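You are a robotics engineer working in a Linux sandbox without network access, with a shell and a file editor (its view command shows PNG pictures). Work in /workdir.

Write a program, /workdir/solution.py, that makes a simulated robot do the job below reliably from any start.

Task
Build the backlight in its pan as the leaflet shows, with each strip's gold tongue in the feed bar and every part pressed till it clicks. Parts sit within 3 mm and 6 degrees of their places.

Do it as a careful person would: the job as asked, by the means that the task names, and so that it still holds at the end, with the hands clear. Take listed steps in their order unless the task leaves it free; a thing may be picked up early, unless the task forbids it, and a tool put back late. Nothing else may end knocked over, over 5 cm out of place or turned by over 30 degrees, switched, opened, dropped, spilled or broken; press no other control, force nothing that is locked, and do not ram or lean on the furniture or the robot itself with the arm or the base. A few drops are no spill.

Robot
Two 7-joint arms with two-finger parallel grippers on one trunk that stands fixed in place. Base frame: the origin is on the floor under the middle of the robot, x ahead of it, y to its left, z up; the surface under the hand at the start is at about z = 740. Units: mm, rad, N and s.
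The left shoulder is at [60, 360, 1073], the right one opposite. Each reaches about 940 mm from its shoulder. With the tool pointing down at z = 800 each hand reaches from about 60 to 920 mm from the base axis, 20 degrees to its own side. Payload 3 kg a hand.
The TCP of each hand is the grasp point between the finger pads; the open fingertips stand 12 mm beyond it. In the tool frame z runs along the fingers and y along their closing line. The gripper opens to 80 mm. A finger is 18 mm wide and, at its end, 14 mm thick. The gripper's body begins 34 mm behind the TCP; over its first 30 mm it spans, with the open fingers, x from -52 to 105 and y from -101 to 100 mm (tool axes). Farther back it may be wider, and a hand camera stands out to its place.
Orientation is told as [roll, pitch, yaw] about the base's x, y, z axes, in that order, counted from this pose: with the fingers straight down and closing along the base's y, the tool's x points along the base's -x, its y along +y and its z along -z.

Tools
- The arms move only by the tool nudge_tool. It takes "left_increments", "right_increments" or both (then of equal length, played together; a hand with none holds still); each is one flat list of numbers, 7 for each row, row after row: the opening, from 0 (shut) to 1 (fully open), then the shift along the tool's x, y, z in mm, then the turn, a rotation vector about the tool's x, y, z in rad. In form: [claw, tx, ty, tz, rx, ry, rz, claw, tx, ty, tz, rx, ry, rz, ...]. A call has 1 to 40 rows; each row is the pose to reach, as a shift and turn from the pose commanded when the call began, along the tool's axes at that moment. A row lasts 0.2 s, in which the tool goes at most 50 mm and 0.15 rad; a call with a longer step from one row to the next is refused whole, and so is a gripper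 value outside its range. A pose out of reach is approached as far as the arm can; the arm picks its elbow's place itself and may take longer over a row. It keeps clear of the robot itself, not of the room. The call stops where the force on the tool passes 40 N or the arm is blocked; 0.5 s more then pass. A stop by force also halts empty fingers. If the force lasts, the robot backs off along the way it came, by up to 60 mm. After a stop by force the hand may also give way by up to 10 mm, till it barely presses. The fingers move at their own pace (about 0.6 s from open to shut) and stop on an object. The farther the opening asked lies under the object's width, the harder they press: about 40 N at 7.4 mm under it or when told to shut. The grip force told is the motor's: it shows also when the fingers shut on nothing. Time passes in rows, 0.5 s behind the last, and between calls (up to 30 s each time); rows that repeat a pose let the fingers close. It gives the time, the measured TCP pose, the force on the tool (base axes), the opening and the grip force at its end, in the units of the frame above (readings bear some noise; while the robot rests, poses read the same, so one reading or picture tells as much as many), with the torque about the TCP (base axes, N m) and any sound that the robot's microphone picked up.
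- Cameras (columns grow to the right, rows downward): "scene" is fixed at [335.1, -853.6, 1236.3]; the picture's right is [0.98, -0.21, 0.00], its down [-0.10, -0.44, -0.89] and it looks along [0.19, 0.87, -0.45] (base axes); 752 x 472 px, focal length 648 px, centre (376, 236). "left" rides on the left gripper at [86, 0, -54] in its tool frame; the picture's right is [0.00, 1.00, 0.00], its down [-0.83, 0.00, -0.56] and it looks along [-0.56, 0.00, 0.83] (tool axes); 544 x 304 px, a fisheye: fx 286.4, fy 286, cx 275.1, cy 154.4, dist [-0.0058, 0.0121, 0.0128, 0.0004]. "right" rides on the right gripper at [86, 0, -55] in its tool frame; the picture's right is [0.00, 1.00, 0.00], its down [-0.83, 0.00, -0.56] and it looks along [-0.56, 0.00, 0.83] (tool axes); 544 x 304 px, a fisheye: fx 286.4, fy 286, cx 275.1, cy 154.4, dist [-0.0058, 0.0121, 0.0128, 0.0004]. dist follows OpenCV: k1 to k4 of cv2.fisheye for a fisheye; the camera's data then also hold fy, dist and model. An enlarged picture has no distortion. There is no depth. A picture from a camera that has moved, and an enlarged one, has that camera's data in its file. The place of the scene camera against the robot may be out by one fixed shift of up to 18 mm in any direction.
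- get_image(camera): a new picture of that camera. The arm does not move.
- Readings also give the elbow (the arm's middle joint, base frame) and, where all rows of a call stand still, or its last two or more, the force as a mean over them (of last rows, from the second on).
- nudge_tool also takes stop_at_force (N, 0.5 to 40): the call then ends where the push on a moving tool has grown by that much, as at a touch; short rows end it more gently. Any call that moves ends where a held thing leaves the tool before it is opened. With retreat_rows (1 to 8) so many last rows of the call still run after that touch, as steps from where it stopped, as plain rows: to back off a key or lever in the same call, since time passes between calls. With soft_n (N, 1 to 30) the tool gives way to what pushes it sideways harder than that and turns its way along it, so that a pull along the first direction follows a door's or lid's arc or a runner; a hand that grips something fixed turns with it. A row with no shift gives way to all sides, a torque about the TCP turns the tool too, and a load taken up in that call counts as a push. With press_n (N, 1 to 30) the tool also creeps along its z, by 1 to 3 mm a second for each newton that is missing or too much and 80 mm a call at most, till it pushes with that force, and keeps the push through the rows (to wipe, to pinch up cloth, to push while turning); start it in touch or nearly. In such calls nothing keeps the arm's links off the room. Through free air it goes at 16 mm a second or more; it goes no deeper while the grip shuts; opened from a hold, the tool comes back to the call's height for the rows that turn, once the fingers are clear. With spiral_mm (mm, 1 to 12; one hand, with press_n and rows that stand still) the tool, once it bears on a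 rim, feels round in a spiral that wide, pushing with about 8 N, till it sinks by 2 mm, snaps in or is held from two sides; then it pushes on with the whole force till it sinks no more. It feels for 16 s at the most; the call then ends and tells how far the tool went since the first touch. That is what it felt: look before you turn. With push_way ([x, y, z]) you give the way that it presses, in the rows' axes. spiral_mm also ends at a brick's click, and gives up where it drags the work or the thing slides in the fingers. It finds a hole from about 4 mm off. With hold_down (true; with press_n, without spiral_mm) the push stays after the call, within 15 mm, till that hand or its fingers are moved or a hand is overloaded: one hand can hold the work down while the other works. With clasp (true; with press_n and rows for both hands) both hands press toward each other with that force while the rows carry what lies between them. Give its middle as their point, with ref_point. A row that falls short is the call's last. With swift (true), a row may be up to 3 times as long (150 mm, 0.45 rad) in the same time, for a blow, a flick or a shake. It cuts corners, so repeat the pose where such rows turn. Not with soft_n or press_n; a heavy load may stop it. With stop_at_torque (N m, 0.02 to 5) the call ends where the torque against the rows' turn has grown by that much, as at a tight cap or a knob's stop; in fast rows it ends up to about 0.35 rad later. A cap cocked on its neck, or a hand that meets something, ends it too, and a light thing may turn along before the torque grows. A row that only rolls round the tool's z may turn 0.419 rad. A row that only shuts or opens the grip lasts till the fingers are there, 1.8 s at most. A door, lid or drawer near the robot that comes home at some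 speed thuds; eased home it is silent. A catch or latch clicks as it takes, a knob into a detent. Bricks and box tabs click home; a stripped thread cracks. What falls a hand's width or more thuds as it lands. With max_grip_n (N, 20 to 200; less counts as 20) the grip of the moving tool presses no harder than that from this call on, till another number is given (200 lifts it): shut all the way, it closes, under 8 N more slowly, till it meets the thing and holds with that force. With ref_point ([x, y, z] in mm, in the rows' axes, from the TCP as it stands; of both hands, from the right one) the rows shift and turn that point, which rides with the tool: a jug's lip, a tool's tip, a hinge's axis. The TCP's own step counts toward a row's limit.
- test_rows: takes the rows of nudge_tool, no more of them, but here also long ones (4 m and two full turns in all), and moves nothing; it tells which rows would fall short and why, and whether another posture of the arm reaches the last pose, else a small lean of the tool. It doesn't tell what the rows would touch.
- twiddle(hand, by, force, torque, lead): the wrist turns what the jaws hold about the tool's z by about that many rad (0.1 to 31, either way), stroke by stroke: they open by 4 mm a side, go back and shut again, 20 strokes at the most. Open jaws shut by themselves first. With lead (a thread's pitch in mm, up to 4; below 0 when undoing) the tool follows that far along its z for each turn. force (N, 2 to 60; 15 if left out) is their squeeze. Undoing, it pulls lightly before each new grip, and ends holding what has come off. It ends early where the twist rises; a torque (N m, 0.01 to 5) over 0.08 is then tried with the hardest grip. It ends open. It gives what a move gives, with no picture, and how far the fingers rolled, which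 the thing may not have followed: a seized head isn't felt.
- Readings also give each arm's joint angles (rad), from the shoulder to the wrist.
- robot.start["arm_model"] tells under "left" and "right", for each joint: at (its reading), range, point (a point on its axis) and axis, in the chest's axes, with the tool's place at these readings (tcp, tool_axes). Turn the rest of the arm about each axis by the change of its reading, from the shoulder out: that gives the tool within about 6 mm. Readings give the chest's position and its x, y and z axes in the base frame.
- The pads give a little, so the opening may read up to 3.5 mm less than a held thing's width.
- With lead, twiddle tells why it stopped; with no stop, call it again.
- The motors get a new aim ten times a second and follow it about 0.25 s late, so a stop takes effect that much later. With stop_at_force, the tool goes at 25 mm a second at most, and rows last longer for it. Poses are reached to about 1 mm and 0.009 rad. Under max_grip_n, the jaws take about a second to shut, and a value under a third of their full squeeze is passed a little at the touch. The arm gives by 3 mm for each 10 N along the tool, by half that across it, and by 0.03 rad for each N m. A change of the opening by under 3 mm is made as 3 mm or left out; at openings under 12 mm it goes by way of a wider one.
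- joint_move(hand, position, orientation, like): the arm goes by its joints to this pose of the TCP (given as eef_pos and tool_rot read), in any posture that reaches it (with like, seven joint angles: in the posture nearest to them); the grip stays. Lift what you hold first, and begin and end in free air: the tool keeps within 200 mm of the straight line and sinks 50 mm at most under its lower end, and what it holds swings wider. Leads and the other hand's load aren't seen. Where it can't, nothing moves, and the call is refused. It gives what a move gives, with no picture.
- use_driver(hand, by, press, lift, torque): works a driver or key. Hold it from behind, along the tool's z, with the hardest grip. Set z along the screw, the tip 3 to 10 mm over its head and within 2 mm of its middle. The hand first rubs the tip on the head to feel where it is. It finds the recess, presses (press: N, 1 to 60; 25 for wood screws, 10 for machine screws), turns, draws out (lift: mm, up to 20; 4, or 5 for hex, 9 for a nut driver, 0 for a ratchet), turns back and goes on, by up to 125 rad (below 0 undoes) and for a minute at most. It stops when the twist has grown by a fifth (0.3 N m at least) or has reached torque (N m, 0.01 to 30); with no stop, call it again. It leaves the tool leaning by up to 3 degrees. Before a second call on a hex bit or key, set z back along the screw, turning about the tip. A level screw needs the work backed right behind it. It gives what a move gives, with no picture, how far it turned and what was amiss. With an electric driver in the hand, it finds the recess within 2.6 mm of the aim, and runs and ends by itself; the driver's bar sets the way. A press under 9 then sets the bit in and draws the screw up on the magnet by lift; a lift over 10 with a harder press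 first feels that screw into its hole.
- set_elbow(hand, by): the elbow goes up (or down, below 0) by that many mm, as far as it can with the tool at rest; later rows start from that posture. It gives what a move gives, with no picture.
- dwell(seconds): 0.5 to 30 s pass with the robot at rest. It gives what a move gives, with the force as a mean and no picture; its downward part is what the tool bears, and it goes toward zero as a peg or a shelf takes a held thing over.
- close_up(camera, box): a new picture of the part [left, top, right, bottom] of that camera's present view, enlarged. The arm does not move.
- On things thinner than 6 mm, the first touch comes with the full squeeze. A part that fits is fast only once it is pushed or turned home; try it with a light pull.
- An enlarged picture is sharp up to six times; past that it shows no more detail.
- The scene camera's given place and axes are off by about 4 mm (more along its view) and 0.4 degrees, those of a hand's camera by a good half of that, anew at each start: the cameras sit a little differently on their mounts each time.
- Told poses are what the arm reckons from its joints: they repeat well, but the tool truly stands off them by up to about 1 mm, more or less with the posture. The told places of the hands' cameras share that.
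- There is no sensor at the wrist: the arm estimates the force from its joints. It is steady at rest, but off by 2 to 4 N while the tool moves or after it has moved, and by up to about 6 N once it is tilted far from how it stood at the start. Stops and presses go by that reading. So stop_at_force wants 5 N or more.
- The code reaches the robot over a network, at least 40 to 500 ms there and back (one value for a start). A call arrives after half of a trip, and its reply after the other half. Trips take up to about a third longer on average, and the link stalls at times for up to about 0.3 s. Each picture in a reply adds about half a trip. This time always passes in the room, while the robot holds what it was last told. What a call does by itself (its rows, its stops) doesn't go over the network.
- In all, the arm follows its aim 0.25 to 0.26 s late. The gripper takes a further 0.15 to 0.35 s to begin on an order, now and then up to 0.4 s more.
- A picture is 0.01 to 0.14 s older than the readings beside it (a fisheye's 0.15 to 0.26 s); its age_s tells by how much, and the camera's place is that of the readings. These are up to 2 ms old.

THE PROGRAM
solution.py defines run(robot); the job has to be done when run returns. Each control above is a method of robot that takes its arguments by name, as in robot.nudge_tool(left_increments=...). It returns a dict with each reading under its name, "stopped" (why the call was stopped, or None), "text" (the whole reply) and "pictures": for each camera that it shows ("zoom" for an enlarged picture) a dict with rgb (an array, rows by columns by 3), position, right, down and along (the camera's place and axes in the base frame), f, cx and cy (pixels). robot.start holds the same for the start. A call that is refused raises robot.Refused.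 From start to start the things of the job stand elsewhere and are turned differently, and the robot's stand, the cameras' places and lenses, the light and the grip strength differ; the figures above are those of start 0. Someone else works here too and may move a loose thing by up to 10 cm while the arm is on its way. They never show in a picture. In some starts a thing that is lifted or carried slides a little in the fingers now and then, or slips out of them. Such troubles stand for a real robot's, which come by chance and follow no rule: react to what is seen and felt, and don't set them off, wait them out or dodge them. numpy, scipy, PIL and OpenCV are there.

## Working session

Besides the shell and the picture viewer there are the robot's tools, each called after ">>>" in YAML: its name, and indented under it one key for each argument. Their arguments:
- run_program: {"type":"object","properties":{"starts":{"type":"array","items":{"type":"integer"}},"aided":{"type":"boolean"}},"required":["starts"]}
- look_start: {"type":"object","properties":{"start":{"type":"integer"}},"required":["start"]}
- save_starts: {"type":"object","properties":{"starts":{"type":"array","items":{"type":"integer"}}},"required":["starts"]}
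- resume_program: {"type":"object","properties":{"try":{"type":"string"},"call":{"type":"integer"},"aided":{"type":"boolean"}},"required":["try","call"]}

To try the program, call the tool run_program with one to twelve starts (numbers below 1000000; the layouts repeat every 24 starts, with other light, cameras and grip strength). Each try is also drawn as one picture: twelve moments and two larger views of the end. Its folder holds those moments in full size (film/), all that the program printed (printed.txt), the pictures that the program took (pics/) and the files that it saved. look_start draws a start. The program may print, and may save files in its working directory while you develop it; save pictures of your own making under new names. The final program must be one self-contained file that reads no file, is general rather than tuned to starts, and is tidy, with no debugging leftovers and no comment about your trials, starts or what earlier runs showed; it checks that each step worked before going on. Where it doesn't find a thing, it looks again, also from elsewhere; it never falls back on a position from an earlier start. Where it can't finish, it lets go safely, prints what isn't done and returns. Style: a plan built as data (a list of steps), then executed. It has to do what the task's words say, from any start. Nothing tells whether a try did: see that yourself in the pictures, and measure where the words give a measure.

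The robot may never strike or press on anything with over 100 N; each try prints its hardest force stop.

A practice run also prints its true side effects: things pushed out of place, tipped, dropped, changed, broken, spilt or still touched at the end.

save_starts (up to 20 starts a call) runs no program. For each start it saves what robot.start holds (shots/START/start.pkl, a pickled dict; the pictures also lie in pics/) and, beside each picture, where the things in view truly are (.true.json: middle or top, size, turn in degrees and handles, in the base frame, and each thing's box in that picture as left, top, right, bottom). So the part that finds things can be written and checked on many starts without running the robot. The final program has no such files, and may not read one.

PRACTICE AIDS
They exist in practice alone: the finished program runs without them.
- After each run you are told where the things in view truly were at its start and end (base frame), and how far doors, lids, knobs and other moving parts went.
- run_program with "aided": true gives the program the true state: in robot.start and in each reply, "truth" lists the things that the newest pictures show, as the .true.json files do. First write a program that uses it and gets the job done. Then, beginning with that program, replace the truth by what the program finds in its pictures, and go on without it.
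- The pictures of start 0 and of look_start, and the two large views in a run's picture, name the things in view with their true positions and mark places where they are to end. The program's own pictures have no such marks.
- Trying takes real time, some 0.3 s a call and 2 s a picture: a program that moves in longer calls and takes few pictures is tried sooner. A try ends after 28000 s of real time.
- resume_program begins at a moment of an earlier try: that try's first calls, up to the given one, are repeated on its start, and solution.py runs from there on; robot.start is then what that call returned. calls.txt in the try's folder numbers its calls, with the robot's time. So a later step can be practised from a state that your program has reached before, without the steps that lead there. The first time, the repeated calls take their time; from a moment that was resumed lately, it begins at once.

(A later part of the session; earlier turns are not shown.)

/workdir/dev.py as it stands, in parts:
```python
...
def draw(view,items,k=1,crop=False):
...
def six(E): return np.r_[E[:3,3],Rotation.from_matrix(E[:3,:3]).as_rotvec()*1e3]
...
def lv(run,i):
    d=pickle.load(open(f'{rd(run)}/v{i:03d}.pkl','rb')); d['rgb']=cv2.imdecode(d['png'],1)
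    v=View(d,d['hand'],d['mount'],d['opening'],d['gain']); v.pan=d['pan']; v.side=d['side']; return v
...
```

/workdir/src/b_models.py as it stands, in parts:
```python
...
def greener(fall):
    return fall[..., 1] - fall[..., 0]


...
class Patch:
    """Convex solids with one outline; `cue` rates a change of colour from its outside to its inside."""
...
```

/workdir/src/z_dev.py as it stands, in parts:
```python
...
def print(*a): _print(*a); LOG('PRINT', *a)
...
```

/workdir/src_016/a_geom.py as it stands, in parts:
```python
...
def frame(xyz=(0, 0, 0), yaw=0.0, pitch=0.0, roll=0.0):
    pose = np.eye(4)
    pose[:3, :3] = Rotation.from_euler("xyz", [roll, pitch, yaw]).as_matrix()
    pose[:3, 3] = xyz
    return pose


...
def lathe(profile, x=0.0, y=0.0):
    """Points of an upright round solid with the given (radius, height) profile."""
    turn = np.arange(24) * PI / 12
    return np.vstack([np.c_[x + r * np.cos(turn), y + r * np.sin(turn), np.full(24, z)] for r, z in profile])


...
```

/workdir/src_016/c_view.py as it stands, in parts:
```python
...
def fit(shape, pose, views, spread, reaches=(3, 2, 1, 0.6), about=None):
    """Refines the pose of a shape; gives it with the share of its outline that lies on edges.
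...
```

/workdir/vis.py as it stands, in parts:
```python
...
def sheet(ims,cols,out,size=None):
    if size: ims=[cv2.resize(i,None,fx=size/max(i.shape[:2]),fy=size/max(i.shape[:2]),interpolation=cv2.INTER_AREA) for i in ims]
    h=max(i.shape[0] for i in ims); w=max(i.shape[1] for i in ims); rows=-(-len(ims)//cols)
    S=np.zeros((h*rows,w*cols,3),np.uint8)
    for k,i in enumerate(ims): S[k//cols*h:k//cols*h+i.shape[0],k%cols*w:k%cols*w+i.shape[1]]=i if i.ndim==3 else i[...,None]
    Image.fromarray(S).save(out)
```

```bash
cd /workdir && cat lg.sh sh.py; cat src/b_models.py
```

```text
#!/bin/bash
# lg.sh run_start from to
sed -n "$2,$3p" runs/${1/_/_start}/log.txt | grep -v "EVENT nudge_tool None stopped" | cut -c1-${4:-150} | sed 's/  */ /g; s/\[ /[/g; s/ \]/]/g; s/ of the pan//; s/-0\. /0 /g; s/-0\.\]/0]/g'
from dev import *
import sys
ims=[]
for a in sys.argv[3:]:
    s,i=a.split(':')
    im=draw(lv(s,int(i)),[]); cv2.putText(im,a,(5,25),0,.8,(255,255,0),2); ims.append(im)
sheet(ims,int(sys.argv[1]),'/workdir/pics/a.png',int(sys.argv[2]))
# ---------------------------------------------------------------- what things look like

def brighter(fall):
    return fall.mean(-1)


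def darker(fall):
    return -fall.mean(-1)


def redder(fall):
    return fall[..., 0]


def yellower(fall):
    return fall[..., :2].mean(-1) - fall[..., 2]


def greener(fall):
    return fall[..., 1] - fall[..., 0]


def blacker(fall):
    return np.maximum(-1.5 * greener(fall), 0.5 * darker(fall))


def unlike(fall):
    return norm(fall, axis=-1) / np.sqrt(3)


@dataclass(eq=False)
class Patch:
    """Convex solids with one outline; `cue` rates a change of colour from its outside to its inside."""
    solids: list
    cue: callable
    spacing: float = 1.0
    only: callable = None
    on_hand: bool = False


# The hand's frame: origin at the TCP, z up along the fingers, y their closing line, the camera at -x.
FINGERTIP = 12.2
CAMERA_AT = np.array([-86.0, 0.0, 54.0])
PAD = [-8.8, 9.5, -9.6, 5.0]


def gripper_boxes(opening):
    """Boxes round the fingertips, fingers, body, rear box, camera, its bracket and the wrist."""
    gap = opening / 2
    return [((-9, 9), (gap, gap + 15), (-FINGERTIP, 7)), ((-9, 9), (-gap - 15, -gap), (-FINGERTIP, 7)),
            ((-11, 11), (gap, gap + 27), (7, 40)), ((-11, 11), (-gap - 27, -gap), (7, 40)),
            ((-22, 22), (-102, 102), (34, 60)), ((-32, 32), (-104, 104), (60, 130)),
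            ((30, 53), (-28, 28), (56, 115)), ((-112, -70), (-15, 15), (44, 90)),
            ((-85, -30), (-8, 8), (66, 115)), ((-55, 55), (-90, 90), (115, 280))]


def pad_shape(opening):
    """The outer and lower edges of the black pads, on the side that faces the camera."""
    gap = opening / 2
    faces = [box([PAD[0]], (side * gap, side * (gap + PAD[1])), (PAD[2], PAD[3])) for side in (1, -1)]
    return [Patch(faces, darker, 0.15, lambda p: (abs(p[:, 1]) > gap + 1) & (p[:, 2] < PAD[3] - 1), True)]


# The pan's frame: origin in the middle of its underside, y along its length toward the feed bar.
SOCKETS = np.array([(48, 75, 12), (48, -85, 12), (0, -5, 12), (-48, 75, 12), (-48, -85, 12)], float)
RIBS = (72, 24, -24, -72)


def socket_shape(sockets):
    return [Patch([lathe([(7.2, z)], x, y) for x, y, z in sockets], brighter),
            Patch([lathe([(3.95, z)], x, y) for x, y, z in sockets], darker, 0.6)]


RIM_SHAPE = [Patch([box((-97.8, 97.8), (s * 150.2, s * 152.8), [25.8]) for s in (1, -1)]
                   + [box((s * 95.2, s * 97.8), (-152.8, 152.8), [25.8]) for s in (1, -1)], brighter, 4)]


def rib_shape(x):
    return [Patch([box((x - 4.65, x + 4.65), (-130.7, 99.7), [11.3])], brighter, 6)]


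# The fixture in the pan's frame: a green mat with guides for the pan, rests for the parts, and the leaflet.
MAT_X, MAT_Y, MAT_THICKNESS = (-203, 151), (-310, 310), 12
TABLE_EDGE = -223
MAT_HEIGHT = 740 + MAT_THICKNESS
FIXTURE_TOPS = np.vstack(
    [block((-98, 98), (y, y + 2.5), (26, 26), 4) for y in (-152.8, 150.3)]
    + [block((x, x + 2.5), (-153, 153), (26, 26), 4) for x in (-97.8, 95.3)]
    + [block((x - 4.7, x + 4.7), (-131, 100), (11.3, 11.3), 10) for x in RIBS]
    + [[(x, 68, 18.5), (x, -102, 18.5)] for x in RIBS]
    + [lathe([(7.2, z)], x, y)[::2] for x, y, z in SOCKETS]
    + [block((x - 4, x + 4), ys, (12, 12), 8) for x in (72, -58) for ys in ((178, 300), (-210, -178))]
    + [block((-184, -148), (y - 4, y + 4), (12, 12), 8) for y in (75, 185)]
    + [block((-30, 30), (y, y), (8, 8), 8) for y in (163, -163)] + [block((-108, -108), (-60, 60), (8, 8), 8)]
    + [block((x, x), (-450, 450), (z, z), 6) for x, z in ((MAT_X[0], 0), (TABLE_EDGE, -MAT_THICKNESS))]
    + [apply(frame((MAT_X[1], 0, 0), pitch=-0.944), block((0, 330), (-210, 210), (0, 0), 15))])


def in_pan(places):
    return (abs(places[..., :2]) < (98, 153)).all(-1)


def ground(places):
    """The height of the pan's floor, the mat, the table or the room's floor under places."""
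    x, y = places[..., 0], places[..., 1]
    return np.select([in_pan(places), (x > MAT_X[0]) & (abs(y) < MAT_Y[1]), x > TABLE_EDGE],
                     [3, 0, -MAT_THICKNESS], -MAT_HEIGHT)


def within(u, v, us, vs):
    return (u >= us[0]) & (u <= us[1]) & (v >= vs[0]) & (v <= vs[1])


def paleness(rgb):
    return np.log(rgb.min(-1) + 15)


def greyness(rgb):
    """0 for the green of the mat, 1 for what has no green tint."""
    return np.clip(1 - (rgb[..., 1] - rgb[..., 0]) / (rgb[..., 1] + rgb[..., 0] + 10) / 0.16, 0, 1)


def blackness(rgb):
    return greyness(rgb) * np.clip((150 - rgb.max(-1)) / 40, 0, 1)


def gaudiness(rgb):
    """How far a colour is from grey and from the green of the mat."""
    return (np.maximum(rgb[..., 0], rgb[..., 2]) - rgb[..., 1] + np.ptp(rgb, axis=-1)) / (rgb.max(-1) + 30)


@dataclass(eq=False)
class Kind:
    """A kind of part. Its frame has the origin under its middle, x along it and z up."""
    name: str
    solids: list
    shape: list
    width: float
    grips: list
    press_at: tuple
    let_go_between: tuple  # heights above the seat between which its pegs, socket or wall guide it
    turns: tuple = (0, PI)
    feature: callable = paleness
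    pattern: callable = None

    def bulk(self):
        return np.vstack([block(*zip(solid.min(0), solid.max(0)), 6) if len(solid) == 8 else solid[::2]
                          for solid in self.solids])


def grips(offsets, heights, yaws=(0, PI)):
    return [frame(yaw=yaw) @ frame((x, 0, z)) for x, z, yaw in itertools.product(offsets, heights, yaws)]


CLIPS, BAR_HOLES = (-72, -24, 24, 72), (-48, 48)
BAR_PLATE = box((-88, 88), (-9, 9), (0, 1.6))
BAR_CLIPS = [box((x + a, x + b), (-8.1, 8.1), (1.6, top)) for x in CLIPS
             for a, b, top in ((-9.5, 9.5, 2.6), (-9.5, -7.4, 9.4), (7.4, 9.5, 9.4))]
BAR = Kind(
    "feed bar", [BAR_PLATE, *BAR_CLIPS],
    [Patch(BAR_CLIPS, brighter, 2), Patch([lathe([(2.55, 1.4)], x) for x in BAR_HOLES], unlike, 0.7)],
    width=18, grips=grips((0, 24, -24, 48, -48), (7.2, 10.2, 11.7)), press_at=(0, 0, 1.6), let_go_between=(4.2, 5.9),
    pattern=lambda u, v: within(u, v, (-96, 96), (-11, 11)) * np.where((abs(u % 48 - 24) < 10) & (abs(v) < 9), 1, -1))

LEDS, STRIP_HOLES = (95, 40.5, -14, -68.5, -123), (70, -100)
STRIP_PLATE, TONGUE = box((-134, 116), (-8, 8), (0, 1.6)), box((115, 134), (-6, 6), (0, 1.6))
LED_DISCS = Patch([lathe([(2.2, 7.6)], x) for x in LEDS], yellower, 0.7)
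STRIP = Kind(
    "light strip", [STRIP_PLATE, TONGUE, *(lathe([(7.5, 1.6), (7.5, 5), (5, 7.6)], x) for x in LEDS)],
    [Patch([STRIP_PLATE], brighter, 6), Patch([lathe([(2.45, 0.9)], x) for x in STRIP_HOLES], darker, 0.7),
     LED_DISCS, Patch([STRIP_PLATE, TONGUE], redder, 1.5, lambda p: (p[:, 0] > 115.9) | (p[:, 0] < -133.9))],
    width=16, grips=grips(np.arange(-81, 82, 13.5), (5.2, 9.2, 11.7)), press_at=(14, 0, 1.6),
    let_go_between=(2.8, 5.2), turns=(0,),
    pattern=lambda u, v: 2 * within(u, v, (-134, 116), (-8, 8)) - 1 * within(u, v, (-146, 128), (-14, 14)))

RAIL_BODY = box((-94.5, 94.5), (-6.85, 6.85), (0, 12))
RAIL = Kind(
    "end rail", [RAIL_BODY],
    [Patch([RAIL_BODY], blacker, 3, lambda p: abs(p[:, 0]) < 94),
     Patch([RAIL_BODY], blacker, 0.7, lambda p: abs(p[:, 0]) > 94)],
    width=13.7, grips=grips((-12, -40, -70), (14, 19)), press_at=(0, 0, 12), let_go_between=(-3, 2.5),
    feature=blackness,
    pattern=lambda u, v: 2 * within(u, v, (-95, 95), (-8, 8)) - 1 * within(u, v, (-110, 110), (-15, 15)))

ROUND = tuple(np.arange(24) * PI / 12)
PIN_SOLIDS = [lathe([(1.3, 0), (2.5, 2), (2.5, 7)]), lathe([(6.5, 7), (6.5, 16.5), (3, 18.5)]),
              lathe([(3, 18.5), (1.3, 22)])]
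PIN_MIDDLE = frame((0, 0, 11.7))
PIN_RESTS = ((PI / 2, 6.5), (2.34, 8.2))  # tilt and height of the middle of a pin on its side or on its cone
PIN = Kind("support pin", PIN_SOLIDS, [Patch(PIN_SOLIDS, brighter, 0.6)], width=13,
           grips=grips((0, 4, -4), (20.5,), ROUND), press_at=(0, 0, 22), let_go_between=(0, 4.2), turns=ROUND)

HOLDER_TOP = 9
HOLDER_BODY = lathe([(7, 0), (7, HOLDER_TOP)])
HOLDER_SHAPE = [Patch([HOLDER_BODY], lambda fall: -greener(fall)), Patch([lathe([(3.9, HOLDER_TOP)])], darker, 0.6)]


@dataclass(eq=False)
class Part:
    kind: Kind
    pose: np.ndarray
    inspected: bool = False

    @property
    def bulk(self):
        return apply(self.pose, self.kind.bulk)
```

```bash
cd /workdir && cat dev.py; cat src/d_find.py; grep -n "holder" runs/017_start9/log.txt | head -3; grep -n "holder" runs/017_start3/log.txt | head -3
```

```text
import glob,pickle,time
exec(''.join(open(f).read() for f in sorted(glob.glob('/workdir/src/[a-y]_*.py'))))
from vis import load,sheet
np.set_printoptions(precision=2,suppress=True,linewidth=200)
def told(p): T=np.eye(4); T[:3]=np.column_stack([p['right'],p['down'],p['along'],p['position']]); return T
def readpose(r,h): return frame(r[h+'_eef_pos'],*r[h+'_tool_rot'][::-1])
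def tmount(s,h):
    d=pickle.load(open(f'/workdir/shots/{s}/start.pkl','rb')); return inv(readpose(d,h))@told(d['pictures'][h])
def mkview(p,h,tm,mount=None): return View(p,readpose(p['read'],h),tm if mount is None else mount,p['read'][h+'_gripper_width'],1)
def draw(view,items,k=1,crop=False):
    im=cv2.resize(np.clip(255*(view.rgb/255)**.8,0,255).astype(np.uint8),None,fx=k,fy=k,interpolation=cv2.INTER_CUBIC); U=[]
    for pose,shape in items:
        T=inv(view.camera)@pose; e=Edges(view,T,shape,.6); ok=(e.weight>.3)&(abs(e.misses(T))<3)
        for u,o in zip(view.pixels(apply(T,e.points)),ok):
            u=(u+.5)*k-.5; U.append(u); cv2.circle(im,tuple(np.rint(u).astype(int)),1 if k>1 else 0,(0,255,255) if o else (255,0,0),-1)
    if crop and U:
        a=np.maximum(np.min(U,0)-25,0).astype(int); b=(np.max(U,0)+25).astype(int); im=im[a[1]:b[1],a[0]:b[0]]
    return im[::-1,::-1].copy()

NOM=np.array([[0,0.827,0.5622,-85.62],[1,0,0,0],[0,0.5622,-0.827,54.16],[0,0,0,1]])
def six(E): return np.r_[E[:3,3],Rotation.from_matrix(E[:3,:3]).as_rotvec()*1e3]
def LOG(*a): print(*[np.round(x, 2) if isinstance(x, (float, np.floating, np.ndarray, list)) else x for x in a])
SHOW=[0]
def DEBUG(name,pan,found):
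    if SHOW[0]: print(name,(lambda t:' '.join(t.split()).replace('[ ','['))(' | '.join(f"{(inv(pan)@p)[:3,3].round().astype(int)} {np.degrees(angles(p)).round().astype(int)} {s:.2f}" for p,s in sorted(found,key=lambda r:-r[1])[:SHOW[0]])))
def rd(n): return glob.glob(f'/workdir/runs/{n}*' if '_' not in n else f'/workdir/runs/{n.replace("_","_start")}')[0]
def lv(run,i):
    d=pickle.load(open(f'{rd(run)}/v{i:03d}.pkl','rb')); d['rgb']=cv2.imdecode(d['png'],1)
    v=View(d,d['hand'],d['mount'],d['opening'],d['gain']); v.pan=d['pan']; v.side=d['side']; return v
def show(run,ids,cols=4,size=450):
    ims=[]
    for i in ids:
        im=draw(lv(run,i),[]); cv2.putText(im,str(i),(5,25),0,.8,(255,255,0),2); ims.append(im)
    sheet(ims,cols,'/workdir/pics/a.png',size)
# ---------------------------------------------------------------- finding things

def level(pose, xs, ys, z, step):
    """A grid of points at one height of a frame."""
    x, y = np.meshgrid(np.arange(*xs, step), np.arange(*ys, step), indexing="ij")
    return apply(pose, np.dstack([x, y, np.full(x.shape, z)]))


def chart(views, grid, feature):
    """A feature of colour over a grid; near and steep views count most."""
    total, weights = 0, 0
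    for view in views:
        colours, seen = view.chart(grid)
        rays = view.camera[:3, 3] - grid
        weight = seen * (100 * rays[..., 2] / (rays ** 2).sum(-1)) ** 2 * rays[..., 2] ** 4 / (rays ** 2).sum(-1) ** 2
        total, weights = total + weight * feature(colours), weights + weight
    values = total / np.maximum(weights, 1e-12)
    return np.where(weights > 0, values, np.median(values[weights > 0]) if weights.any() else 0).astype(np.float32)


@functools.cache
def kernel(pattern, turn, step):
    half = int(230 / step)
    x, y = np.mgrid[-half:half + 1, -half:half + 1] * step
    marks = pattern(x * np.cos(turn) + y * np.sin(turn), y * np.cos(turn) - x * np.sin(turn))
    spare = half - abs(np.argwhere(marks) - half).max(0)
    marks = marks[spare[0]:len(marks) - spare[0], spare[1]:len(marks) - spare[1]]
    return np.float32((marks > 0) / (marks > 0).sum() - (marks < 0) / (marks < 0).sum())


def spot(view, grid, feature, pattern, turns, least, count=1):
    """Poses on a grid at which a pattern, positive inside and negative round about, best matches a view."""
    values = chart([view], grid, feature)
    along = grid[1, 0] - grid[0, 0]
    scores = np.array([cv2.filter2D(values, -1, kernel(pattern, turn, round(norm(along), 2)),
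                                    borderType=cv2.BORDER_REPLICATE) for turn in turns])
    poses = []
    while len(poses) < count and scores.max() > least:
        turn, *cell = np.unravel_index(scores.argmax(), scores.shape)
        poses.append(frame(grid[tuple(cell)], np.arctan2(along[1], along[0]) + turns[turn]))
        in_line = (abs(apply(inv(poses[-1]), grid)) < (150, 14, 1)).all(-1)
        scores[(abs(np.sin(turns - turns[turn])) < 0.25)[:, None, None] & in_line] = least
    return poses


def best_views(views, points, count=2):
    """The views that show most of the points, from near and from above."""
    def merit(view):
        ray = view.camera[:3, 3] - points.mean(0)
        return view.shows(view.project(points)).mean() ** 3 * ray[2] ** 2 / norm(ray) ** 3

    ranked = sorted(views, key=merit, reverse=True)
    return [view for view in ranked[:count] if merit(view) >= 0.4 * merit(ranked[0])]


def find_pan(view):
    """The rough pose of the pan: a grey oblong with green mat all round it."""
    def pattern(u, v):
        return 1 * within(u, v, (-98, 98), (-153, 153)) + within(u, v, (-110, 110), (-165, 165)) \
            - within(u, v, (-135, 135), (-183, 183))

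    grid = level(np.eye(4), (250, 950), (-500, 500), MAT_HEIGHT + 13, 4)
    poses = spot(view, grid, greyness, pattern, np.linspace(-0.5, 0.5, 21), 0.45)
    return next((raised(pose, -13) for pose in poses), None)


def find_sockets(view, pan):
    """The pose of the pan from its five sockets, near a rough pose."""
    def pattern(u, v):
        radius = np.min([np.hypot(u - x, v - y) for x, y, _ in SOCKETS], 0)
        return 1 * ((radius > 4) & (radius < 7)) - (radius < 2.8)

    grid = level(pan, (-100, 100), (-130, 130), 12, 0.7)
    poses = spot(view, grid, paleness, pattern, np.linspace(-0.12, 0.12, 21), 0.25)
    return next((raised(pose, -12) for pose in poses), None)


def calibration(views, mount, pan):
    """The camera's pose on the hand and the pan's pose that agree with the pads and sockets as seen."""
    fingers = copy.copy(views[0])
    fingers.rgb = np.max([view.rgb for view in views], 0)
    pads, sockets = pad_shape(fingers.opening), socket_shape(SOCKETS)
    x, _ = adjust(lambda x: [(fingers, inv(mount @ frame(x)), pads)], (3, 3, 3), (6, 4, 2, 1))
    mount = mount @ frame(x)
    views[1].camera = views[1].hand_pose @ mount
    pan = find_sockets(views[1], pan)
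    if pan is None:
        return None

    def sightings(x):
        to_camera = inv(mount @ twist(x[:6]))
        return [(view, to_camera @ inv(view.hand_pose) @ pan @ twist(x[6:]), sockets) for view in views] \
            + [(fingers, to_camera, pads)]

    x, share = adjust(sightings, (2, 2, 2, 0.002, 0.002, 0.002, 3, 3, 3, 0, 0, 0.02), (2.5, 2, 1, 0.6, 0.6))
    LOG("calibrated", x, share, (pan @ twist(x[6:]))[:3, 3])
    return (mount @ twist(x[:6]), pan @ twist(x[6:])) if share > 0.5 else None


def best_first(results):
    return sorted(results, key=lambda result: -result[1])


def best_fit(fits, enough=0.8):
    """The first of the fits that is good enough, or else the best."""
    tried = []
    for pose, share in fits:
        if share > enough:
            return pose, share
        tried.append((pose, share))
    return best_first(tried)[0]


def apart(parts, taken):
    """Those of the parts, taken in turn, that are not just further sightings of another."""
    kept = []
    for part in parts:
        gaps = [cKDTree(other.bulk[:, :2]).query(part.bulk[:, :2])[0] for other in taken + kept
                if part.kind in (other.kind, PIN)]
        if all(np.median(gap) > 5 for gap in gaps):
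            kept.append(part)
    return kept


def sight_long_parts(kind, pan, views, known):
    """Yields poses of bars, strips or rails with their shares, first near the known poses and then anywhere."""
    def in_one_view(view, guess):
        ray = (view.camera - guess)[:3, 3]
        sight = frame(guess[:3, 3], np.arctan2(ray[1], ray[0]), np.arccos(ray[2] / norm(ray)))
        pose, _ = fit(kind.shape, guess, [view], (5, 5, 12, 0.015, 0.015, 0.015), (10, 7, 5, 3), sight)
        return fit(kind.shape, pose, [view], (3, 3, 4, 0.03, 0.08, 0.02), (4, 2.5, 1))

    def in_all_views(pose):
        chosen = best_views(views, apply(pose, kind.bulk), 3)
        pose, share = fit(kind.shape, pose, chosen, (2, 2, 3, 0.05, 0.03, 0.01), (3, 2, 1.5, 0.8))
        if pose[2, 3] > pan[2, 3] + 2.5:
            return pose, share
        return fit(kind.shape, frame((*pose[:2, 3], pan[2, 3]), angles(pose)[0]), chosen, (2, 2, 0, 0, 0, 0.01))

    for pose, share in map(in_all_views, known):
        yield pose, share + 0.08
    top, middle = kind.shape[0].solids[0][:, 2].max(), kind.solids[0][:, 0].mean()
    starts = [frame((middle + x, 0, -top), yaw) @ frame((-middle, 0, 0))
              for x in (0, 15, -15) for yaw in ((0,) if PI in kind.turns else (0, PI))]
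    guesses = [(rank, view, guess) for view in views for rank, guess in enumerate(
        spot(view, mat_level(pan, 16, 2), kind.feature, kind.pattern, np.arange(60) * PI / 60, 0.2, 5))]
    for _, view, guess in sorted(guesses, key=lambda entry: entry[0]):
        place = apply(inv(pan), guess[:3, 3])
        if place[0] > MAT_X[0] and view.shows(view.project(apply(guess, kind.bulk))).mean() > 0.5:
            pose, share = best_fit(in_one_view(view, guess @ start) for start in starts)
            if share > 0.45:
                pose, share = in_all_views(pose)
                yield pose, share - 0.15 * (kind is RAIL and in_pan(place))  # shadows in the pan look like rails


def find_long_parts(kind, count, pan, views, known, taken):
    """Up to `count` parts of a kind, the best match first; clear ones are masked out of the views."""
    found = []
    for pose, share in sight_long_parts(kind, pan, views, known) if count else ():
        found.append((pose, share))
        if share > 0.82:
            for view in views:
                view.hide(pose, kind.solids)
            if sum(share > 0.82 for _, share in found) == count:
                break
    DEBUG(kind.name, pan, found)
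    return apart([Part(kind, pose) for pose, share in best_first(found) if share > 0.55], taken)[:count]


def mat_level(pan, height, step):
    return level(pan, (TABLE_EDGE - 20, MAT_X[1] + 90), (MAT_Y[0] - 30, MAT_Y[1] + 30), height, step)


def blobs(views, grid, feature, least, count):
    """Places of a 1.5 mm grid where a spot of a pin's size stands out, with how much it does."""
    values = chart(views, grid, feature)
    smooth = ndimage.gaussian_filter(values, 1)
    around = [ndimage.shift(smooth, (9.5 * np.cos(a), 9.5 * np.sin(a)), order=0, mode="nearest") for a in ROUND[::2]]
    scores = ndimage.gaussian_filter(values, 2.2) - np.sort(around, 0)[-2]
    summits = (scores == ndimage.maximum_filter(scores, 11)) & (scores > least)
    return best_first(zip(grid[summits], scores[summits]))[:count]


def find_pins(pan, views):
    """Likely places of pins, the likeliest first; each is taken to stand until it is seen from near."""
    found = [blob for height in (12, 5, 6 - MAT_THICKNESS)
             for blob in blobs(views, mat_level(pan, height, 1.5)[:-60], paleness, 0.1, 25)]
    DEBUG("pin", pan, [(frame(p), s) for p, s in found])
    return [Part(PIN, frame(place) @ inv(PIN_MIDDLE)) for place, _ in best_first(found)]


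def is_upright(pose):
    return pose[2, 2] > 0.95


def read_pin(pan, holders, place, views):
    """How a pin stands or lies, from near views of which the first looks straight down on it."""
    def trial(middle, tilt, spread):
        guess = middle @ frame(pitch=tilt) @ inv(PIN_MIDDLE)
        pose, _ = fit(PIN.shape, guess, views, spread, (5, 4, 3, 2, 1), middle)
        return pose, np.mean([fit(PIN.shape, pose, [view], (1, 1, 1, 0, 0, 0), (1, 0.6))[1] for view in views])

    near = blobs(views[:1], level(frame(place), (-24, 24), (-24, 24), 0, 1.5), paleness, 0.05, 3)
    if not near:
        return None
    place = apply(inv(pan), min(near, key=lambda blob: norm(blob[0] - place) - 30 * blob[1])[0])
    floor = pan @ frame((*place[:2], ground(place)))
    cups = [holder[:3, 3] for holder in holders] + list(apply(pan, SOCKETS))
    in_cup = any(norm((cup - floor[:3, 3])[:2]) < 6 for cup in cups)
    fits = [trial(raised(floor, 2.5 * in_cup) @ PIN_MIDDLE, 0, (3, 3, 0, 0, 0, 0))]
    if best_first(fits)[0][1] < 0.85:
        fits += [trial(floor @ frame((0, 0, height), yaw), tilt, (3, 3, 0, 0, 0, 0.3))
                 for tilt, height in PIN_RESTS for yaw in ROUND[::2]]
    if best_first(fits)[0][1] < 0.75:
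        fits += [trial(floor @ frame((0, 0, height), yaw), tilt, (3, 3, 4, 0, 0.2, 0.3))
                 for tilt in (1.2, 2) for height in (9, 16) for yaw in ROUND[::3]]
    DEBUG("read_pin", pan, fits)
    pose, share = best_first(fits)[0]
    x, y, z = pose[:3, 2]
    LOG("  pin", apply(inv(pan), (pose @ PIN_MIDDLE)[:3, 3]), pose[:3, 2], share)
    if share < 0.6:
        return None
    return frame(pose[:3, 3]) if is_upright(pose) else frame(pose[:3, 3], np.arctan2(y, x), np.arccos(z))


def find_holders(pan, views):
    guesses = [frame(place - (0, 0, 6)) for place, _ in blobs(views, mat_level(pan, 6, 1.5)[:90], blackness, 0.3, 8)]
    fits = [fit(HOLDER_SHAPE, guess, best_views(views, apply(guess, HOLDER_BODY)), (3, 3, 0.3, 0, 0, 0))
            for guess in guesses]
    DEBUG("holder", pan, fits)
    return [pose for pose, share in fits if share > 0.45]


def find_clutter(pan, views):
    """Points that fill the coloured things beside the mat: slim ones count as tall, wide ones as low."""
    grid = level(pan, (TABLE_EDGE, 200), (-440, 440), 5 - MAT_THICKNESS, 6)
    beside = abs(apply(inv(pan), grid)[..., 1]) > MAT_Y[1]
    charts = [view.chart(grid) for view in views]
    gaudy = np.all([(gaudiness(colours) > 0.4) | ~seen for colours, seen in charts], 0)
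    labels, count = ndimage.label(gaudy & beside & np.any([seen for _, seen in charts], 0))
    feet = [grid[labels == label] for label in range(1, count + 1)]
    return np.vstack([np.zeros((0, 3))] + [foot + (0, 0, z) for foot in feet if len(foot) > 2
                                           for z in (np.arange(15, 110, 15) if len(foot) < 90 else (35,))])


def finger_gain(view):
    """The colour balance that makes the white fingers and black pads of the open hand grey."""
    colours, _ = view.chart(apply(view.hand_pose, np.stack(
        [block((-9, -9), sorted((s * 42, s * 52)), (-8, 4), 1) for s in (1, -1)])))
    return colours.mean() / colours.mean((0, 1))


72:[v63 c251]   holder [ 4.53 -0.26  0.  ] 0.45
75:[v64 c255]   holder [ 3.88 -0.48  0.  ] 0.51
78:[v65 c259]   holder [ 1.58 -0.33  0.  ] 0.38
70:[v61 c248]   holder [ 2.38 -0.12  0.  ] 0.55
73:[v62 c253]   holder [ 2.59 -0.34  0.  ] 0.59
76:[v63 c257]   holder [ 2.93 -0.43  0.  ] 0.61
```

```bash
cd /workdir && export OMP_NUM_THREADS=1 OPENBLAS_NUM_THREADS=1; python3 sh.py 4 400 017_9:63 017_9:66 017_3:61 017_3:66 017_9:67 017_9:68 017_3:67 017_3:68; ./lg.sh 017_9 62 84 130
```

```text
[v58 c212] option 29.58 right [-6.7 11.7] [-143.73 -255.44 13.2 2.11 0] [-145. -250. 13.2 -1.57 0]
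[v59 c215] pre [0. -0.4 -0.41 0 0. 0.] 1.0
[v59 c221] at [-0.64 -0.13 0.01 2. -2. -1.57]
[v59 c222] gripped 11.8 [0.14 -0.08 0.1 0. -2. 0.]
[v61 c237] pin [-144.89 -248.34 6.5] [0.01 1. 0.] 0.93
[v61 c237] option 9.59 right [-9.56 14.47] [-144.85 -245.57 16.06 1.56 0.75] [-171.22 -218.02 21.7 0. -0.4]
[v62 c240] pre [0. 0.02 0.17 0. 0. 0.] 0.94
[v62 c247] at [-0.21 0.04 0.56 -3.97 -4. -1.12]
[v62 c248] gripped 11.8 [-0.07 0.09 -0.07 0 0. 0]
[v63 c251] hold [0.02 0 0.02 0 0. 0] 0.91
[v63 c251] holder [4.53 -0.26 0.] 0.45
[v63 c253] down 5.8 [2.12 -0.35 5.4 2.79 -0.2 -1.65] 2
[v64 c255] hold [0. 0 0. 0 0. 0] 0.88
[v64 c255] holder [3.88 -0.48 0.] 0.51
[v64 c257] down 6.09 [3.05 -0.83 5.66 2.79 -0.2 -1.65] 2
[v65 c259] hold [0. 0 0. 0. 0. 0] 0.88
[v65 c259] holder [1.58 -0.33 0.] 0.38
[v65 c264] down 3.02 [0.02 -0.26 2.93 -0.03 -3.21 1.1] 2
[v65 c264] ARC True
[v65 c265] arc [-0.83 0.33 3.73 0.18 -9.2 -0.75] [4.6 0.6 0.4]
[v68 c272] pin [-166.87 -218.24 14.2] [0. 0. 1.] 0.99
[v68 c273] parked right [-0.16 -0.8 -0.24 2.82 -0.19 1.12 -0.25]
[v68 c273] option 1.56 left [0. 20.5] [-166.87 -218.24 23. 0. 0] [0. -5. 25.3 0. 0]
```

View /workdir/pics/a.png

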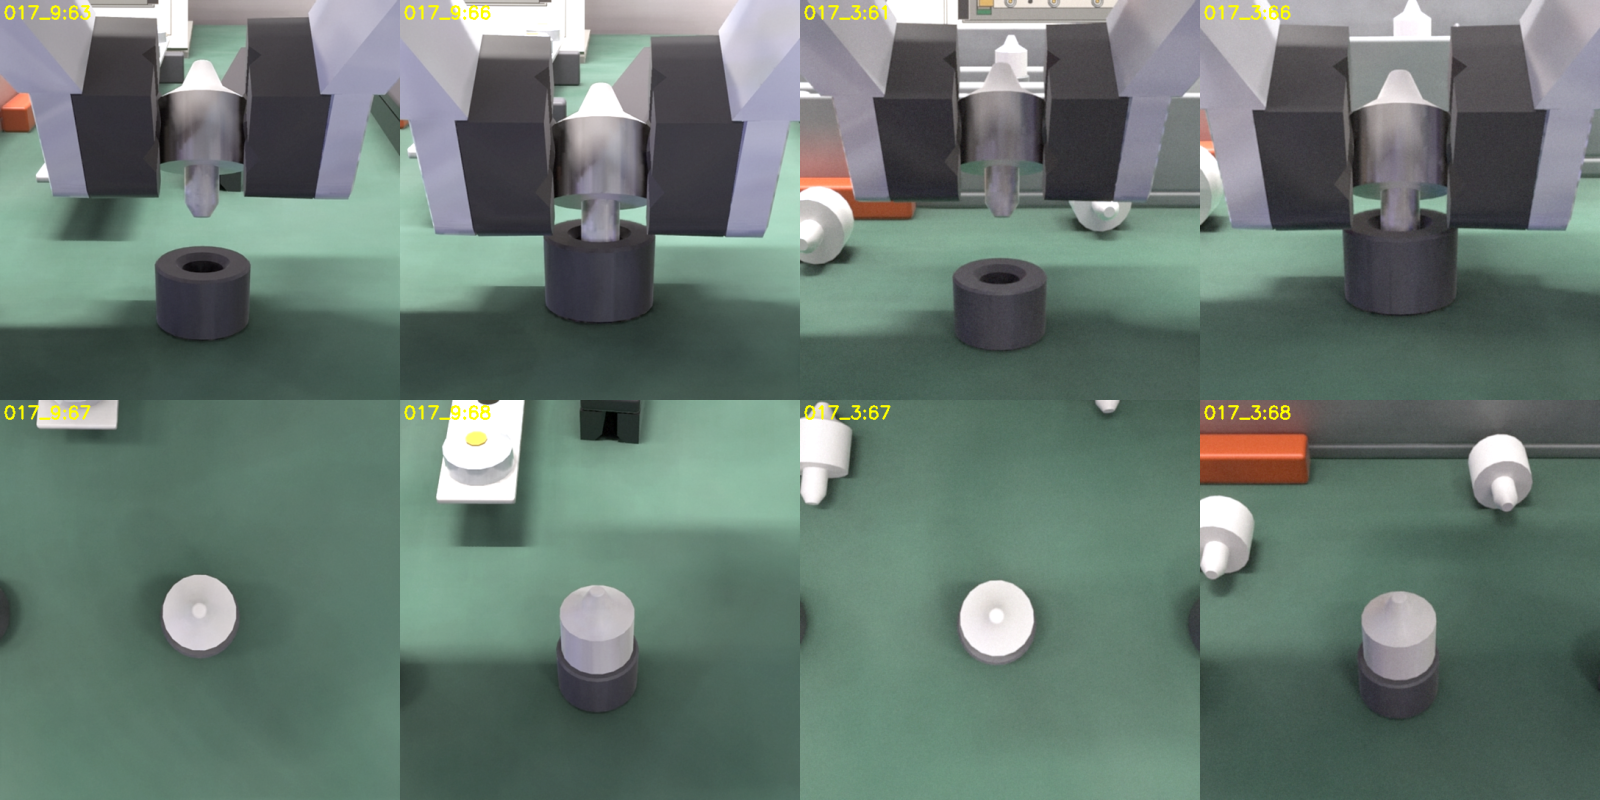

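```bash
cd /workdir && export OMP_NUM_THREADS=1 OPENBLAS_NUM_THREADS=1; cat src/c_view.py | sed -n 60,155p; cat > t12.py <<'E'
from dev import *
ims=[]
for run,i,xy in (('017_9',63,(-166.87,-218.24)),('017_3',61,(-165.28,-81.68))):
    v=lv(run,i); h=v.pan@frame((*xy,0))
    for top,r,ch in ((9,7,0),(9,7,.5),(9.5,7,.5),(10,7,.5),(9.5,7.3,.5),(10,7.3,.5),(9.5,7.5,.5),(10,7.5,.5)):
        S=[Patch([lathe([(r,0),(r,top-ch),(r-ch,top)])], lambda fall: -greener(fall)), Patch([lathe([(3.9, top)])], darker, 0.6)]
        p,s=fit(S,h,[v],(.5,1.5,1.5,0,0,0)); print(run,top,r,ch,six(inv(h)@p)[:3],round(s,2))
        if (top,r,ch) in((9,7,0),(10,7.5,.5)): ims.append(draw(v,[(p,S)],2,True))
sheet(ims,4,'pics/a.png',380)
E
python3 t12.py
```

```text
        way = np.r_[0, np.cumsum(norm(np.diff(corners, axis=0), axis=1))]
        at = np.arange(patch.spacing / 2, way[-1], patch.spacing)
        points.append(np.column_stack([np.interp(at, way, c) for c in corners.T]))
        outward.append(normals[np.searchsorted(way, at) - 1])
    points, outward = np.vstack(points), np.vstack(outward)
    pixels = view.pixels(apply(to_camera, points))
    keep = (view.shows(pixels) | patch.on_hand) & (patch.only(points) if patch.only else True)
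    for _, normals, offsets in hulls:
        keep &= ((pixels + 0.3 * outward) @ normals.T - offsets).max(1) > 0
    return points[keep], outward[keep]


class Edges:
    """The edges that a picture has within `reach` mm of the outline of a shape."""

    def __init__(self, view, to_camera, shape, reach):
        lines = [outline(view, to_camera, patch) for patch in shape]
        self.view, self.cuts = view, np.cumsum([len(points) for points, _ in lines])[:-1]
        self.points, self.normals = (np.vstack(column) for column in zip(*lines))
        local = apply(to_camera, self.points)
        scale = view.f / local[:, 2]
        self.noise = np.hypot(0.3, 0.08 * scale)
        self.found, self.weight = view.pixels(local), np.zeros(len(local))
        if not len(local):
            return
        ticks = np.arange(-24, 25)
        step = np.maximum(reach * scale / 20, 0.4)
        colours = view.colours(self.found[:, None] + (step[:, None] * ticks)[..., None] * self.normals[:, None])
        fall = -ndimage.gaussian_filter1d(colours, 1.5, axis=1, order=1)
        contrast = np.vstack([patch.cue(part) for patch, part in zip(shape, np.split(fall, self.cuts))])
        span = np.maximum(reach * scale, 1.6) / step
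        inner = contrast[:, 1:-1]
        peaks = (inner >= contrast[:, :-2]) & (inner > contrast[:, 2:]) & (abs(ticks[1:-1]) <= span[:, None])
        merit = np.where(peaks, inner * (1 - 0.5 * (ticks[1:-1] / span[:, None]) ** 2), 0)
        rows, best = np.arange(len(local)), merit.argmax(1) + 1
        before, peak, after = (contrast[rows, best + k] for k in (-1, 0, 1))
        between = np.clip(0.5 * (after - before) / np.maximum(2 * peak - before - after, 1e-6), -0.5, 0.5)
        self.found = self.found + (step * (ticks[best] + between))[:, None] * self.normals
        strength = peak / (colours[rows, best].mean(1) + 25)
        self.weight = np.clip(strength / 0.012 - 0.5, 0, 1) * (merit.max(1) > 0)

    def misses(self, to_camera):
        """How far the outline lies from the edges, in units of their noise."""
        return ((self.view.pixels(apply(to_camera, self.points)) - self.found) * self.normals).sum(1) / self.noise

    def hits(self, to_camera):
        """For each patch, which points of its outline have an edge on them."""
        return np.split((self.weight > 0.3) & (abs(self.misses(to_camera)) < 3), self.cuts)


SWELL = 0.5  # pixels by which blur and glare make a patch look larger or smaller


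def adjust(sightings, spread, reaches):
    """Finds the small parameters that lay outlines on edges.

    `sightings(x)` lists (view, pose in the camera's frame, shape); `spread` is how large each
    parameter is expected to be. Gives the parameters and the share of the outlines that lies on edges.
    """
    spread = np.array(spread, float)
    x = np.zeros(len(spread))
    for reach in reaches:
        edges = [Edges(*sighting, reach) for sighting in sightings(x * spread)]
        weight = np.hstack([e.weight for e in edges])

        def misses(at):
            return np.hstack([e.misses(s[1]) for e, s in zip(edges, sightings(at * spread))])

        miss = misses(x)
        slope = np.column_stack([(misses(x + 1e-3 * unit) - miss) / 1e-3 for unit in np.eye(len(x))])
        swell = block_diag(*(part[:, None] for e in edges for part in np.split(SWELL / e.noise, e.cuts)))
        slope, start = np.hstack([slope, swell]), np.r_[x, np.zeros(swell.shape[1])]
        change = np.zeros(len(start))
        for tolerance in np.geomspace(max(6 * reach, 2), max(reach, 1.5), 8):
            trust = 0.1 * weight / (1 + ((miss + slope @ change) / tolerance) ** 2) ** 2
            weighted = slope.T * trust
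            change = -np.linalg.solve(weighted @ slope + np.eye(len(start)), weighted @ miss + start)
        x = x + change[:len(x)]
    tally = {}
    for edge, (_, pose, shape) in zip(edges, sightings(x * spread)):
        for patch, hits in zip(shape, edge.hits(pose)):
            tally.setdefault(patch, []).extend(hits)
    return x * spread, np.mean([np.mean(hits) for hits in tally.values() if len(hits) >= 10] or [0])


def fit(shape, pose, views, spread, reaches=(3, 2, 1, 0.6), about=None):
    """Refines the pose of a shape; gives it with the share of its outline that lies on edges.

    `spread` holds the expected shifts and turns, in the frame `about` or else in the shape's own.
    """
    about = pose if about is None else about
    starts, rest = [inv(view.camera) @ about for view in views], inv(about) @ pose
    x, share = adjust(lambda x: [(v, s @ twist(x) @ rest, shape) for v, s in zip(views, starts)], spread, reaches)
    return about @ twist(x) @ rest, share


017_9 9 7 0 [-0.07  0.43  1.74] 0.61
017_9 9 7 0.5 [-0.   -0.01  1.81] 0.55
017_9 9.5 7 0.5 [-0.03 -0.06  1.29] 0.54
017_9 10 7 0.5 [-0.4   0.49  0.86] 0.62
017_9 9.5 7.3 0.5 [-0.46  0.43  1.37] 0.77
017_9 10 7.3 0.5 [-0.33  0.52  0.87] 0.81
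017_9 9.5 7.5 0.5 [-0.23  0.43  1.25] 0.83
017_9 10 7.5 0.5 [-0.13  0.43  0.78] 0.94
017_3 9 7 0 [-0.08  0.11  0.82] 0.63
017_3 9 7 0.5 [-0.04 -0.16  0.9 ] 0.57
017_3 9.5 7 0.5 [-0.06 -0.18  0.41] 0.59
017_3 10 7 0.5 [-0.21 -0.12 -0.08] 0.64
017_3 9.5 7.3 0.5 [-0.45  0.27  0.46] 0.75
017_3 10 7.3 0.5 [-0.28  0.29 -0.05] 0.86
017_3 9.5 7.5 0.5 [-0.25  0.28  0.35] 0.85
017_3 10 7.5 0.5 [-0.12  0.28 -0.13] 0.93
```

View /workdir/pics/a.png

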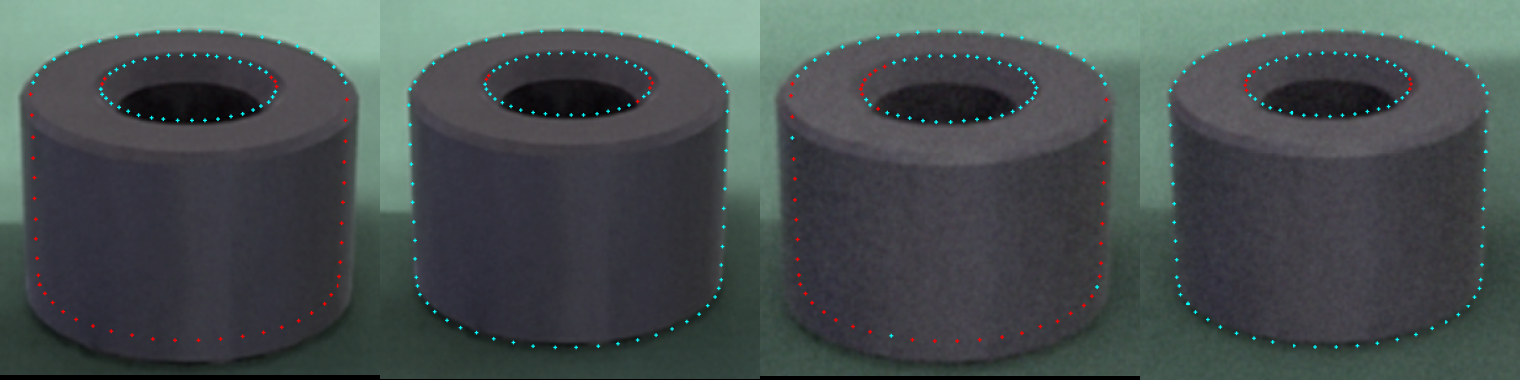

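```bash
cd /workdir && grep -h "press" runs/017_start*/log.txt | grep -v "press 24 .* 1 \[" | cut -c1-100; echo; grep -hc "press 24" runs/017_start*/log.txt | tr '\n' ' '; echo; grep -n "PRINT" runs/017_start{3,13,18}/log.txt | cut -c1-40,70-130
```

```text
[v53 c156]   press 24 0.77 [0.05 0.36] 0 [-0.2  0.9  3.2]
[v53 c159]   press 30 -0.93 [1.34 1.58] 1 [-4.8 -2.1 23.2]
[v53 c151]   press 24 0.84 [0.32 1.03] 0 [-1.  -0.4  3.2]
[v53 c155]   press 30 -0.56 [0.72 1.53] 1 [-4.  -5.1 25.6]
[v86 c248]   press 24 1.07 [0.62 1.24] 0 [-1.6  1.2  3.7]
[v86 c251]   press 30 -0.03 [1.32 1.64] 0 [-6.2 -4.2 26.3]
[v56 c192]   press 24 0.85 [1.09 1.12] 0 [-0.2  0.   4.7]
[v56 c194]   press 30 -0.35 [0.79 1.02] 1 [-0.7 -1.   3.5]
[v54 c165]   press 24 0.73 [1.11 0.53] 0 [-0.5 -0.6  3.6]
[v54 c171]   press 30 -0.27 [1.52 0.82] 1 [-0.4 -0.6  0.9]
[v98 c492]   press 24 1.65 [0.83 0.58] 0 [-0.6  0.7  3.8]
[v98 c495]   press 30 -0.05 [2.23 0.97] 1 [-6.5 -3.3 26.2]

5 5 3 5 5 5 5 3 5 5 
runs/017_start3/log.txt:115:[v77 c359] P of the pan: the support pin is not rightly in the fingers
runs/017_start3/log.txt:128:[v92 c399] P of the pan: the support pin is no longer where it was seen
runs/017_start3/log.txt:140:[v107 c437] ) of the pan: the support pin is no longer where it was seen
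runs/017_start3/log.txt:151:[v122 c474] ) of the pan: the support pin is no longer where it was seen
runs/017_start3/log.txt:194:[v147 c580] ) of the pan: the support pin does not go into its seat
runs/017_start3/log.txt:228:[v169 c671] ) of the pan: the support pin does not go into its seat
runs/017_start13/log.txt:99:[v89 c337] Pf the pan: the fingers met something on their way down to the
runs/017_start13/log.txt:147:[v120 c463]5) of the pan: the fingers met something on their way down to
runs/017_start13/log.txt:158:[v135 c502]5) of the pan: the fingers met something on their way down to
runs/017_start13/log.txt:169:[v150 c541]5) of the pan: the fingers met something on their way down to
runs/017_start13/log.txt:180:[v165 c582]5) of the pan: the fingers met something on their way down to
runs/017_start13/log.txt:191:[v180 c623]5) of the pan: the fingers met something on their way down to
runs/017_start13/log.txt:201:[v195 c658]5) of the pan: the support pin is no longer where it was seen
runs/017_start18/log.txt:44:[v62 c170] Pof the pan: the left arm was stopped in row 13 (left hand): t
runs/017_start18/log.txt:73:[v87 c265] P of the pan: the fingers met something on their way down to t
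runs/017_start18/log.txt:114:[v116 c381]5) of the pan: the support pin does not go into its seat
runs/017_start18/log.txt:150:[v142 c490]5) of the pan: the support pin does not go into its seat
runs/017_start18/log.txt:224:[v182 c692] of the pan: the support pin does not go into its seat
runs/017_start18/log.txt:298:[v220 c894]5) of the pan: the support pin does not go into its seat
runs/017_start18/log.txt:321:[v241 c972]5) of the pan: the support pin is not rightly in the fingers
runs/017_start18/log.txt:341:[v259 c104975) of the pan: the fingers met something on their way down t
runs/017_start18/log.txt:357:[v274 c109575) of the pan: the right arm was stopped in row 3 (right han
```

```bash
cd /workdir && ./lg.sh 017_3 100 175 130 | grep -vE "parked|untangled|  pan|holder| pan "
```

```text
[v70 c306] option 28.86 right [-6.7 11.7] [-131.35 -44.03 13.2 0.24 0] [-145. -250. 13.2 1.83 0]
[v71 c309] pre [0. 0.13 -0.38 0. 0. 0] 0.99
[v71 c312] at [0.67 0 0.55 -4.99 -4.01 3.81]
[v71 c313] gripped 11.7 [0.17 0.23 0.9 2. -1. 0]
[v73 c327] pin [-144.63 -253.74 6.5] [-0.26 0.97 0.] 0.98
[v73 c327] option 28.83 right [-6.7 11.7] [-144.63 -253.74 13.2 2.1 0] [-145. -250. 13.2 1.83 0.]
[v74 c330] pre [0. -0.22 -0.07 0 0. 0.] 1.0
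[v74 c338] at [-0.37 0.16 0.65 -2. 1. -1.93]
[v74 c339] gripped 11.7 [0 0.16 0.2 0. 0 0.]
[v76 c351] pin [-143.5 -256.92 6.5] [-0.28 0.96 0.] 0.98
[v76 c351] option 29.97 right [-6.7 11.7] [-143.5 -256.92 13.2 -1.03 0] [-145. -250. 13.2 -1.31 0.]
[v77 c354] pre [0. -0.1 -0.08 0 0 0.] 0.98
[v77 c358] at [-0.08 0.09 -0.35 3. -4. -1.77]
[v77 c359] gripped 4.3 [-0.09 0.15 0. 0 0. 0]
[v77 c359] PRINT support pin at (-48, 75): the support pin is not rightly in the fingers
[v87 c384] survey trip(4,240,13) trip(3,-194,13) trip(4,194,13) trip(3,286,12) bar(-166,130,13) rail(1,-288,0) rail(1,-242,0) pi
[v87 c384] support pin at (-48, 75)
[v89 c388] pin [-110.58 -103.52 6.5] [1. 0.08 0.] 0.95
[v91 c393] pin [-133.41 -269.54 6.5] [-0.66 0.75 0.] 0.99
[v91 c395] option 30.26 left [-6.7 7.2] [-115.06 -103.88 13.2 -3.06 0] [-175. -254.5 13.2 -1.57 0.]
[v92 c399] pre [0. 0.16 -0.07 0 0. 0.] 0.4
[v92 c399] PRINT support pin at (-48, 75): the support pin is no longer where it was seen
[v102 c423] survey trip(4,194,13) trip(4,240,12) trip(4,-194,12) trip(4,286,12) bar(-166,129,13) rail(2,-242,0) rail(2,-288,0) p
[v102 c423] support pin at (-48, 75)
[v104 c427] pin [-133.31 -269.72 6.5] [-0.66 0.75 0.] 0.98
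[v106 c431] pin [-110.87 -103.85 6.5] [1. 0.08 0.] 0.96
[v106 c433] option 28.25 left [-6.7 7.2] [-115.36 -104.2 13.2 -3.06 0] [-175. 255.5 13.2 -1.57 0.]
[v107 c437] pre [0 0.12 0.88 0 0. 0] 0.39
[v107 c437] PRINT support pin at (-48, 75): the support pin is no longer where it was seen
[v117 c460] survey trip(4,286,12) trip(4,194,13) trip(4,240,13) trip(4,-194,12) bar(-166,130,13) rail(2,-288,0) rail(2,-242,0) p
[v117 c460] support pin at (-48, 75)
[v119 c464] pin [-133.02 -269.84 6.5] [-0.67 0.75 0.] 0.99
[v121 c468] pin [-110.96 -103.98 6.5] [1. 0.07 0.] 0.97
[v121 c470] option 29.8 left [-6.7 7.2] [-115.44 -104.32 13.2 -3.07 0] [-175. -254.5 13.2 -1.57 0.]
[v122 c474] pre [0. 0.16 0.38 0 0. 0.] 0.37
[v122 c474] PRINT support pin at (-48, 75): the support pin is no longer where it was seen
[v132 c498] survey trip(4,194,13) trip(4,240,13) trip(3,-194,12) trip(4,286,12) bar(-166,129,12) rail(2,-288,0) rail(1,-242,0) p
[v132 c498] support pin at (-48, 75)
[v134 c502] pin [-133.36 -269.67 6.5] [-0.66 0.75 0.] 0.98
[v136 c506] pin [-110.95 -104.04 6.5] [1. 0.08 0.] 0.97
[v136 c506] option 26.91 right [-6.7 7.2] [-115.44 -104.4 13.2 -3.06 0] [-160. -125.5 13.2 1.57 0.]
[v136 c507] right hand would fall short: row 4, 5, 6 (row 4: joint 7 at its end (1 is at the shoulder); short by 1.0 mm and 0.
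[v136 c508] right hand would fall short: row 4, 5 (row 4: joint 7 at its end (1 is at the shoulder); short by 1.0 mm and 0.785
[v136 c510] option 26.98 left [-6.7 7.2] [-115.44 -104.4 13.2 0.08 0.] [-160. -125.5 13.2 -1.57 0]
[v137 c513] pre [0. 0.52 0.4 0. 0. 0] 1.0
[v137 c516] at [0.11 0.11 -0.35 0. -2. 4.04]
[v137 c517] gripped 12.1 [0.1 0.12 0.1 0. 0 0.]
[v139 c527] pin [-161.08 -130.08 16.61] [0.01 -1. -0.03] 0.93
[v139 c527] option 11.12 left [-9.28 15.15] [-161.03 -133.77 25.8 -1.56 0.85] [-171.83 -81.26 21. 0 -0.45]
[v140 c530] pre [0. 0.1 -0.06 0. 0. 0.] 0.72
[v140 c533] at [-0.42 0.4 0.35 -0.52 2. -1.3]
[v140 c534] gripped 12.1 [0.08 0.49 -0.06 2. 0. 0]
[v141 c537] hold [0.47 0. 0.5 0. 0. 0.] 0.49
[v141 c539] down 5.57 [2.02 1.18 5.21 4.38 0.81 3.1] 3
```

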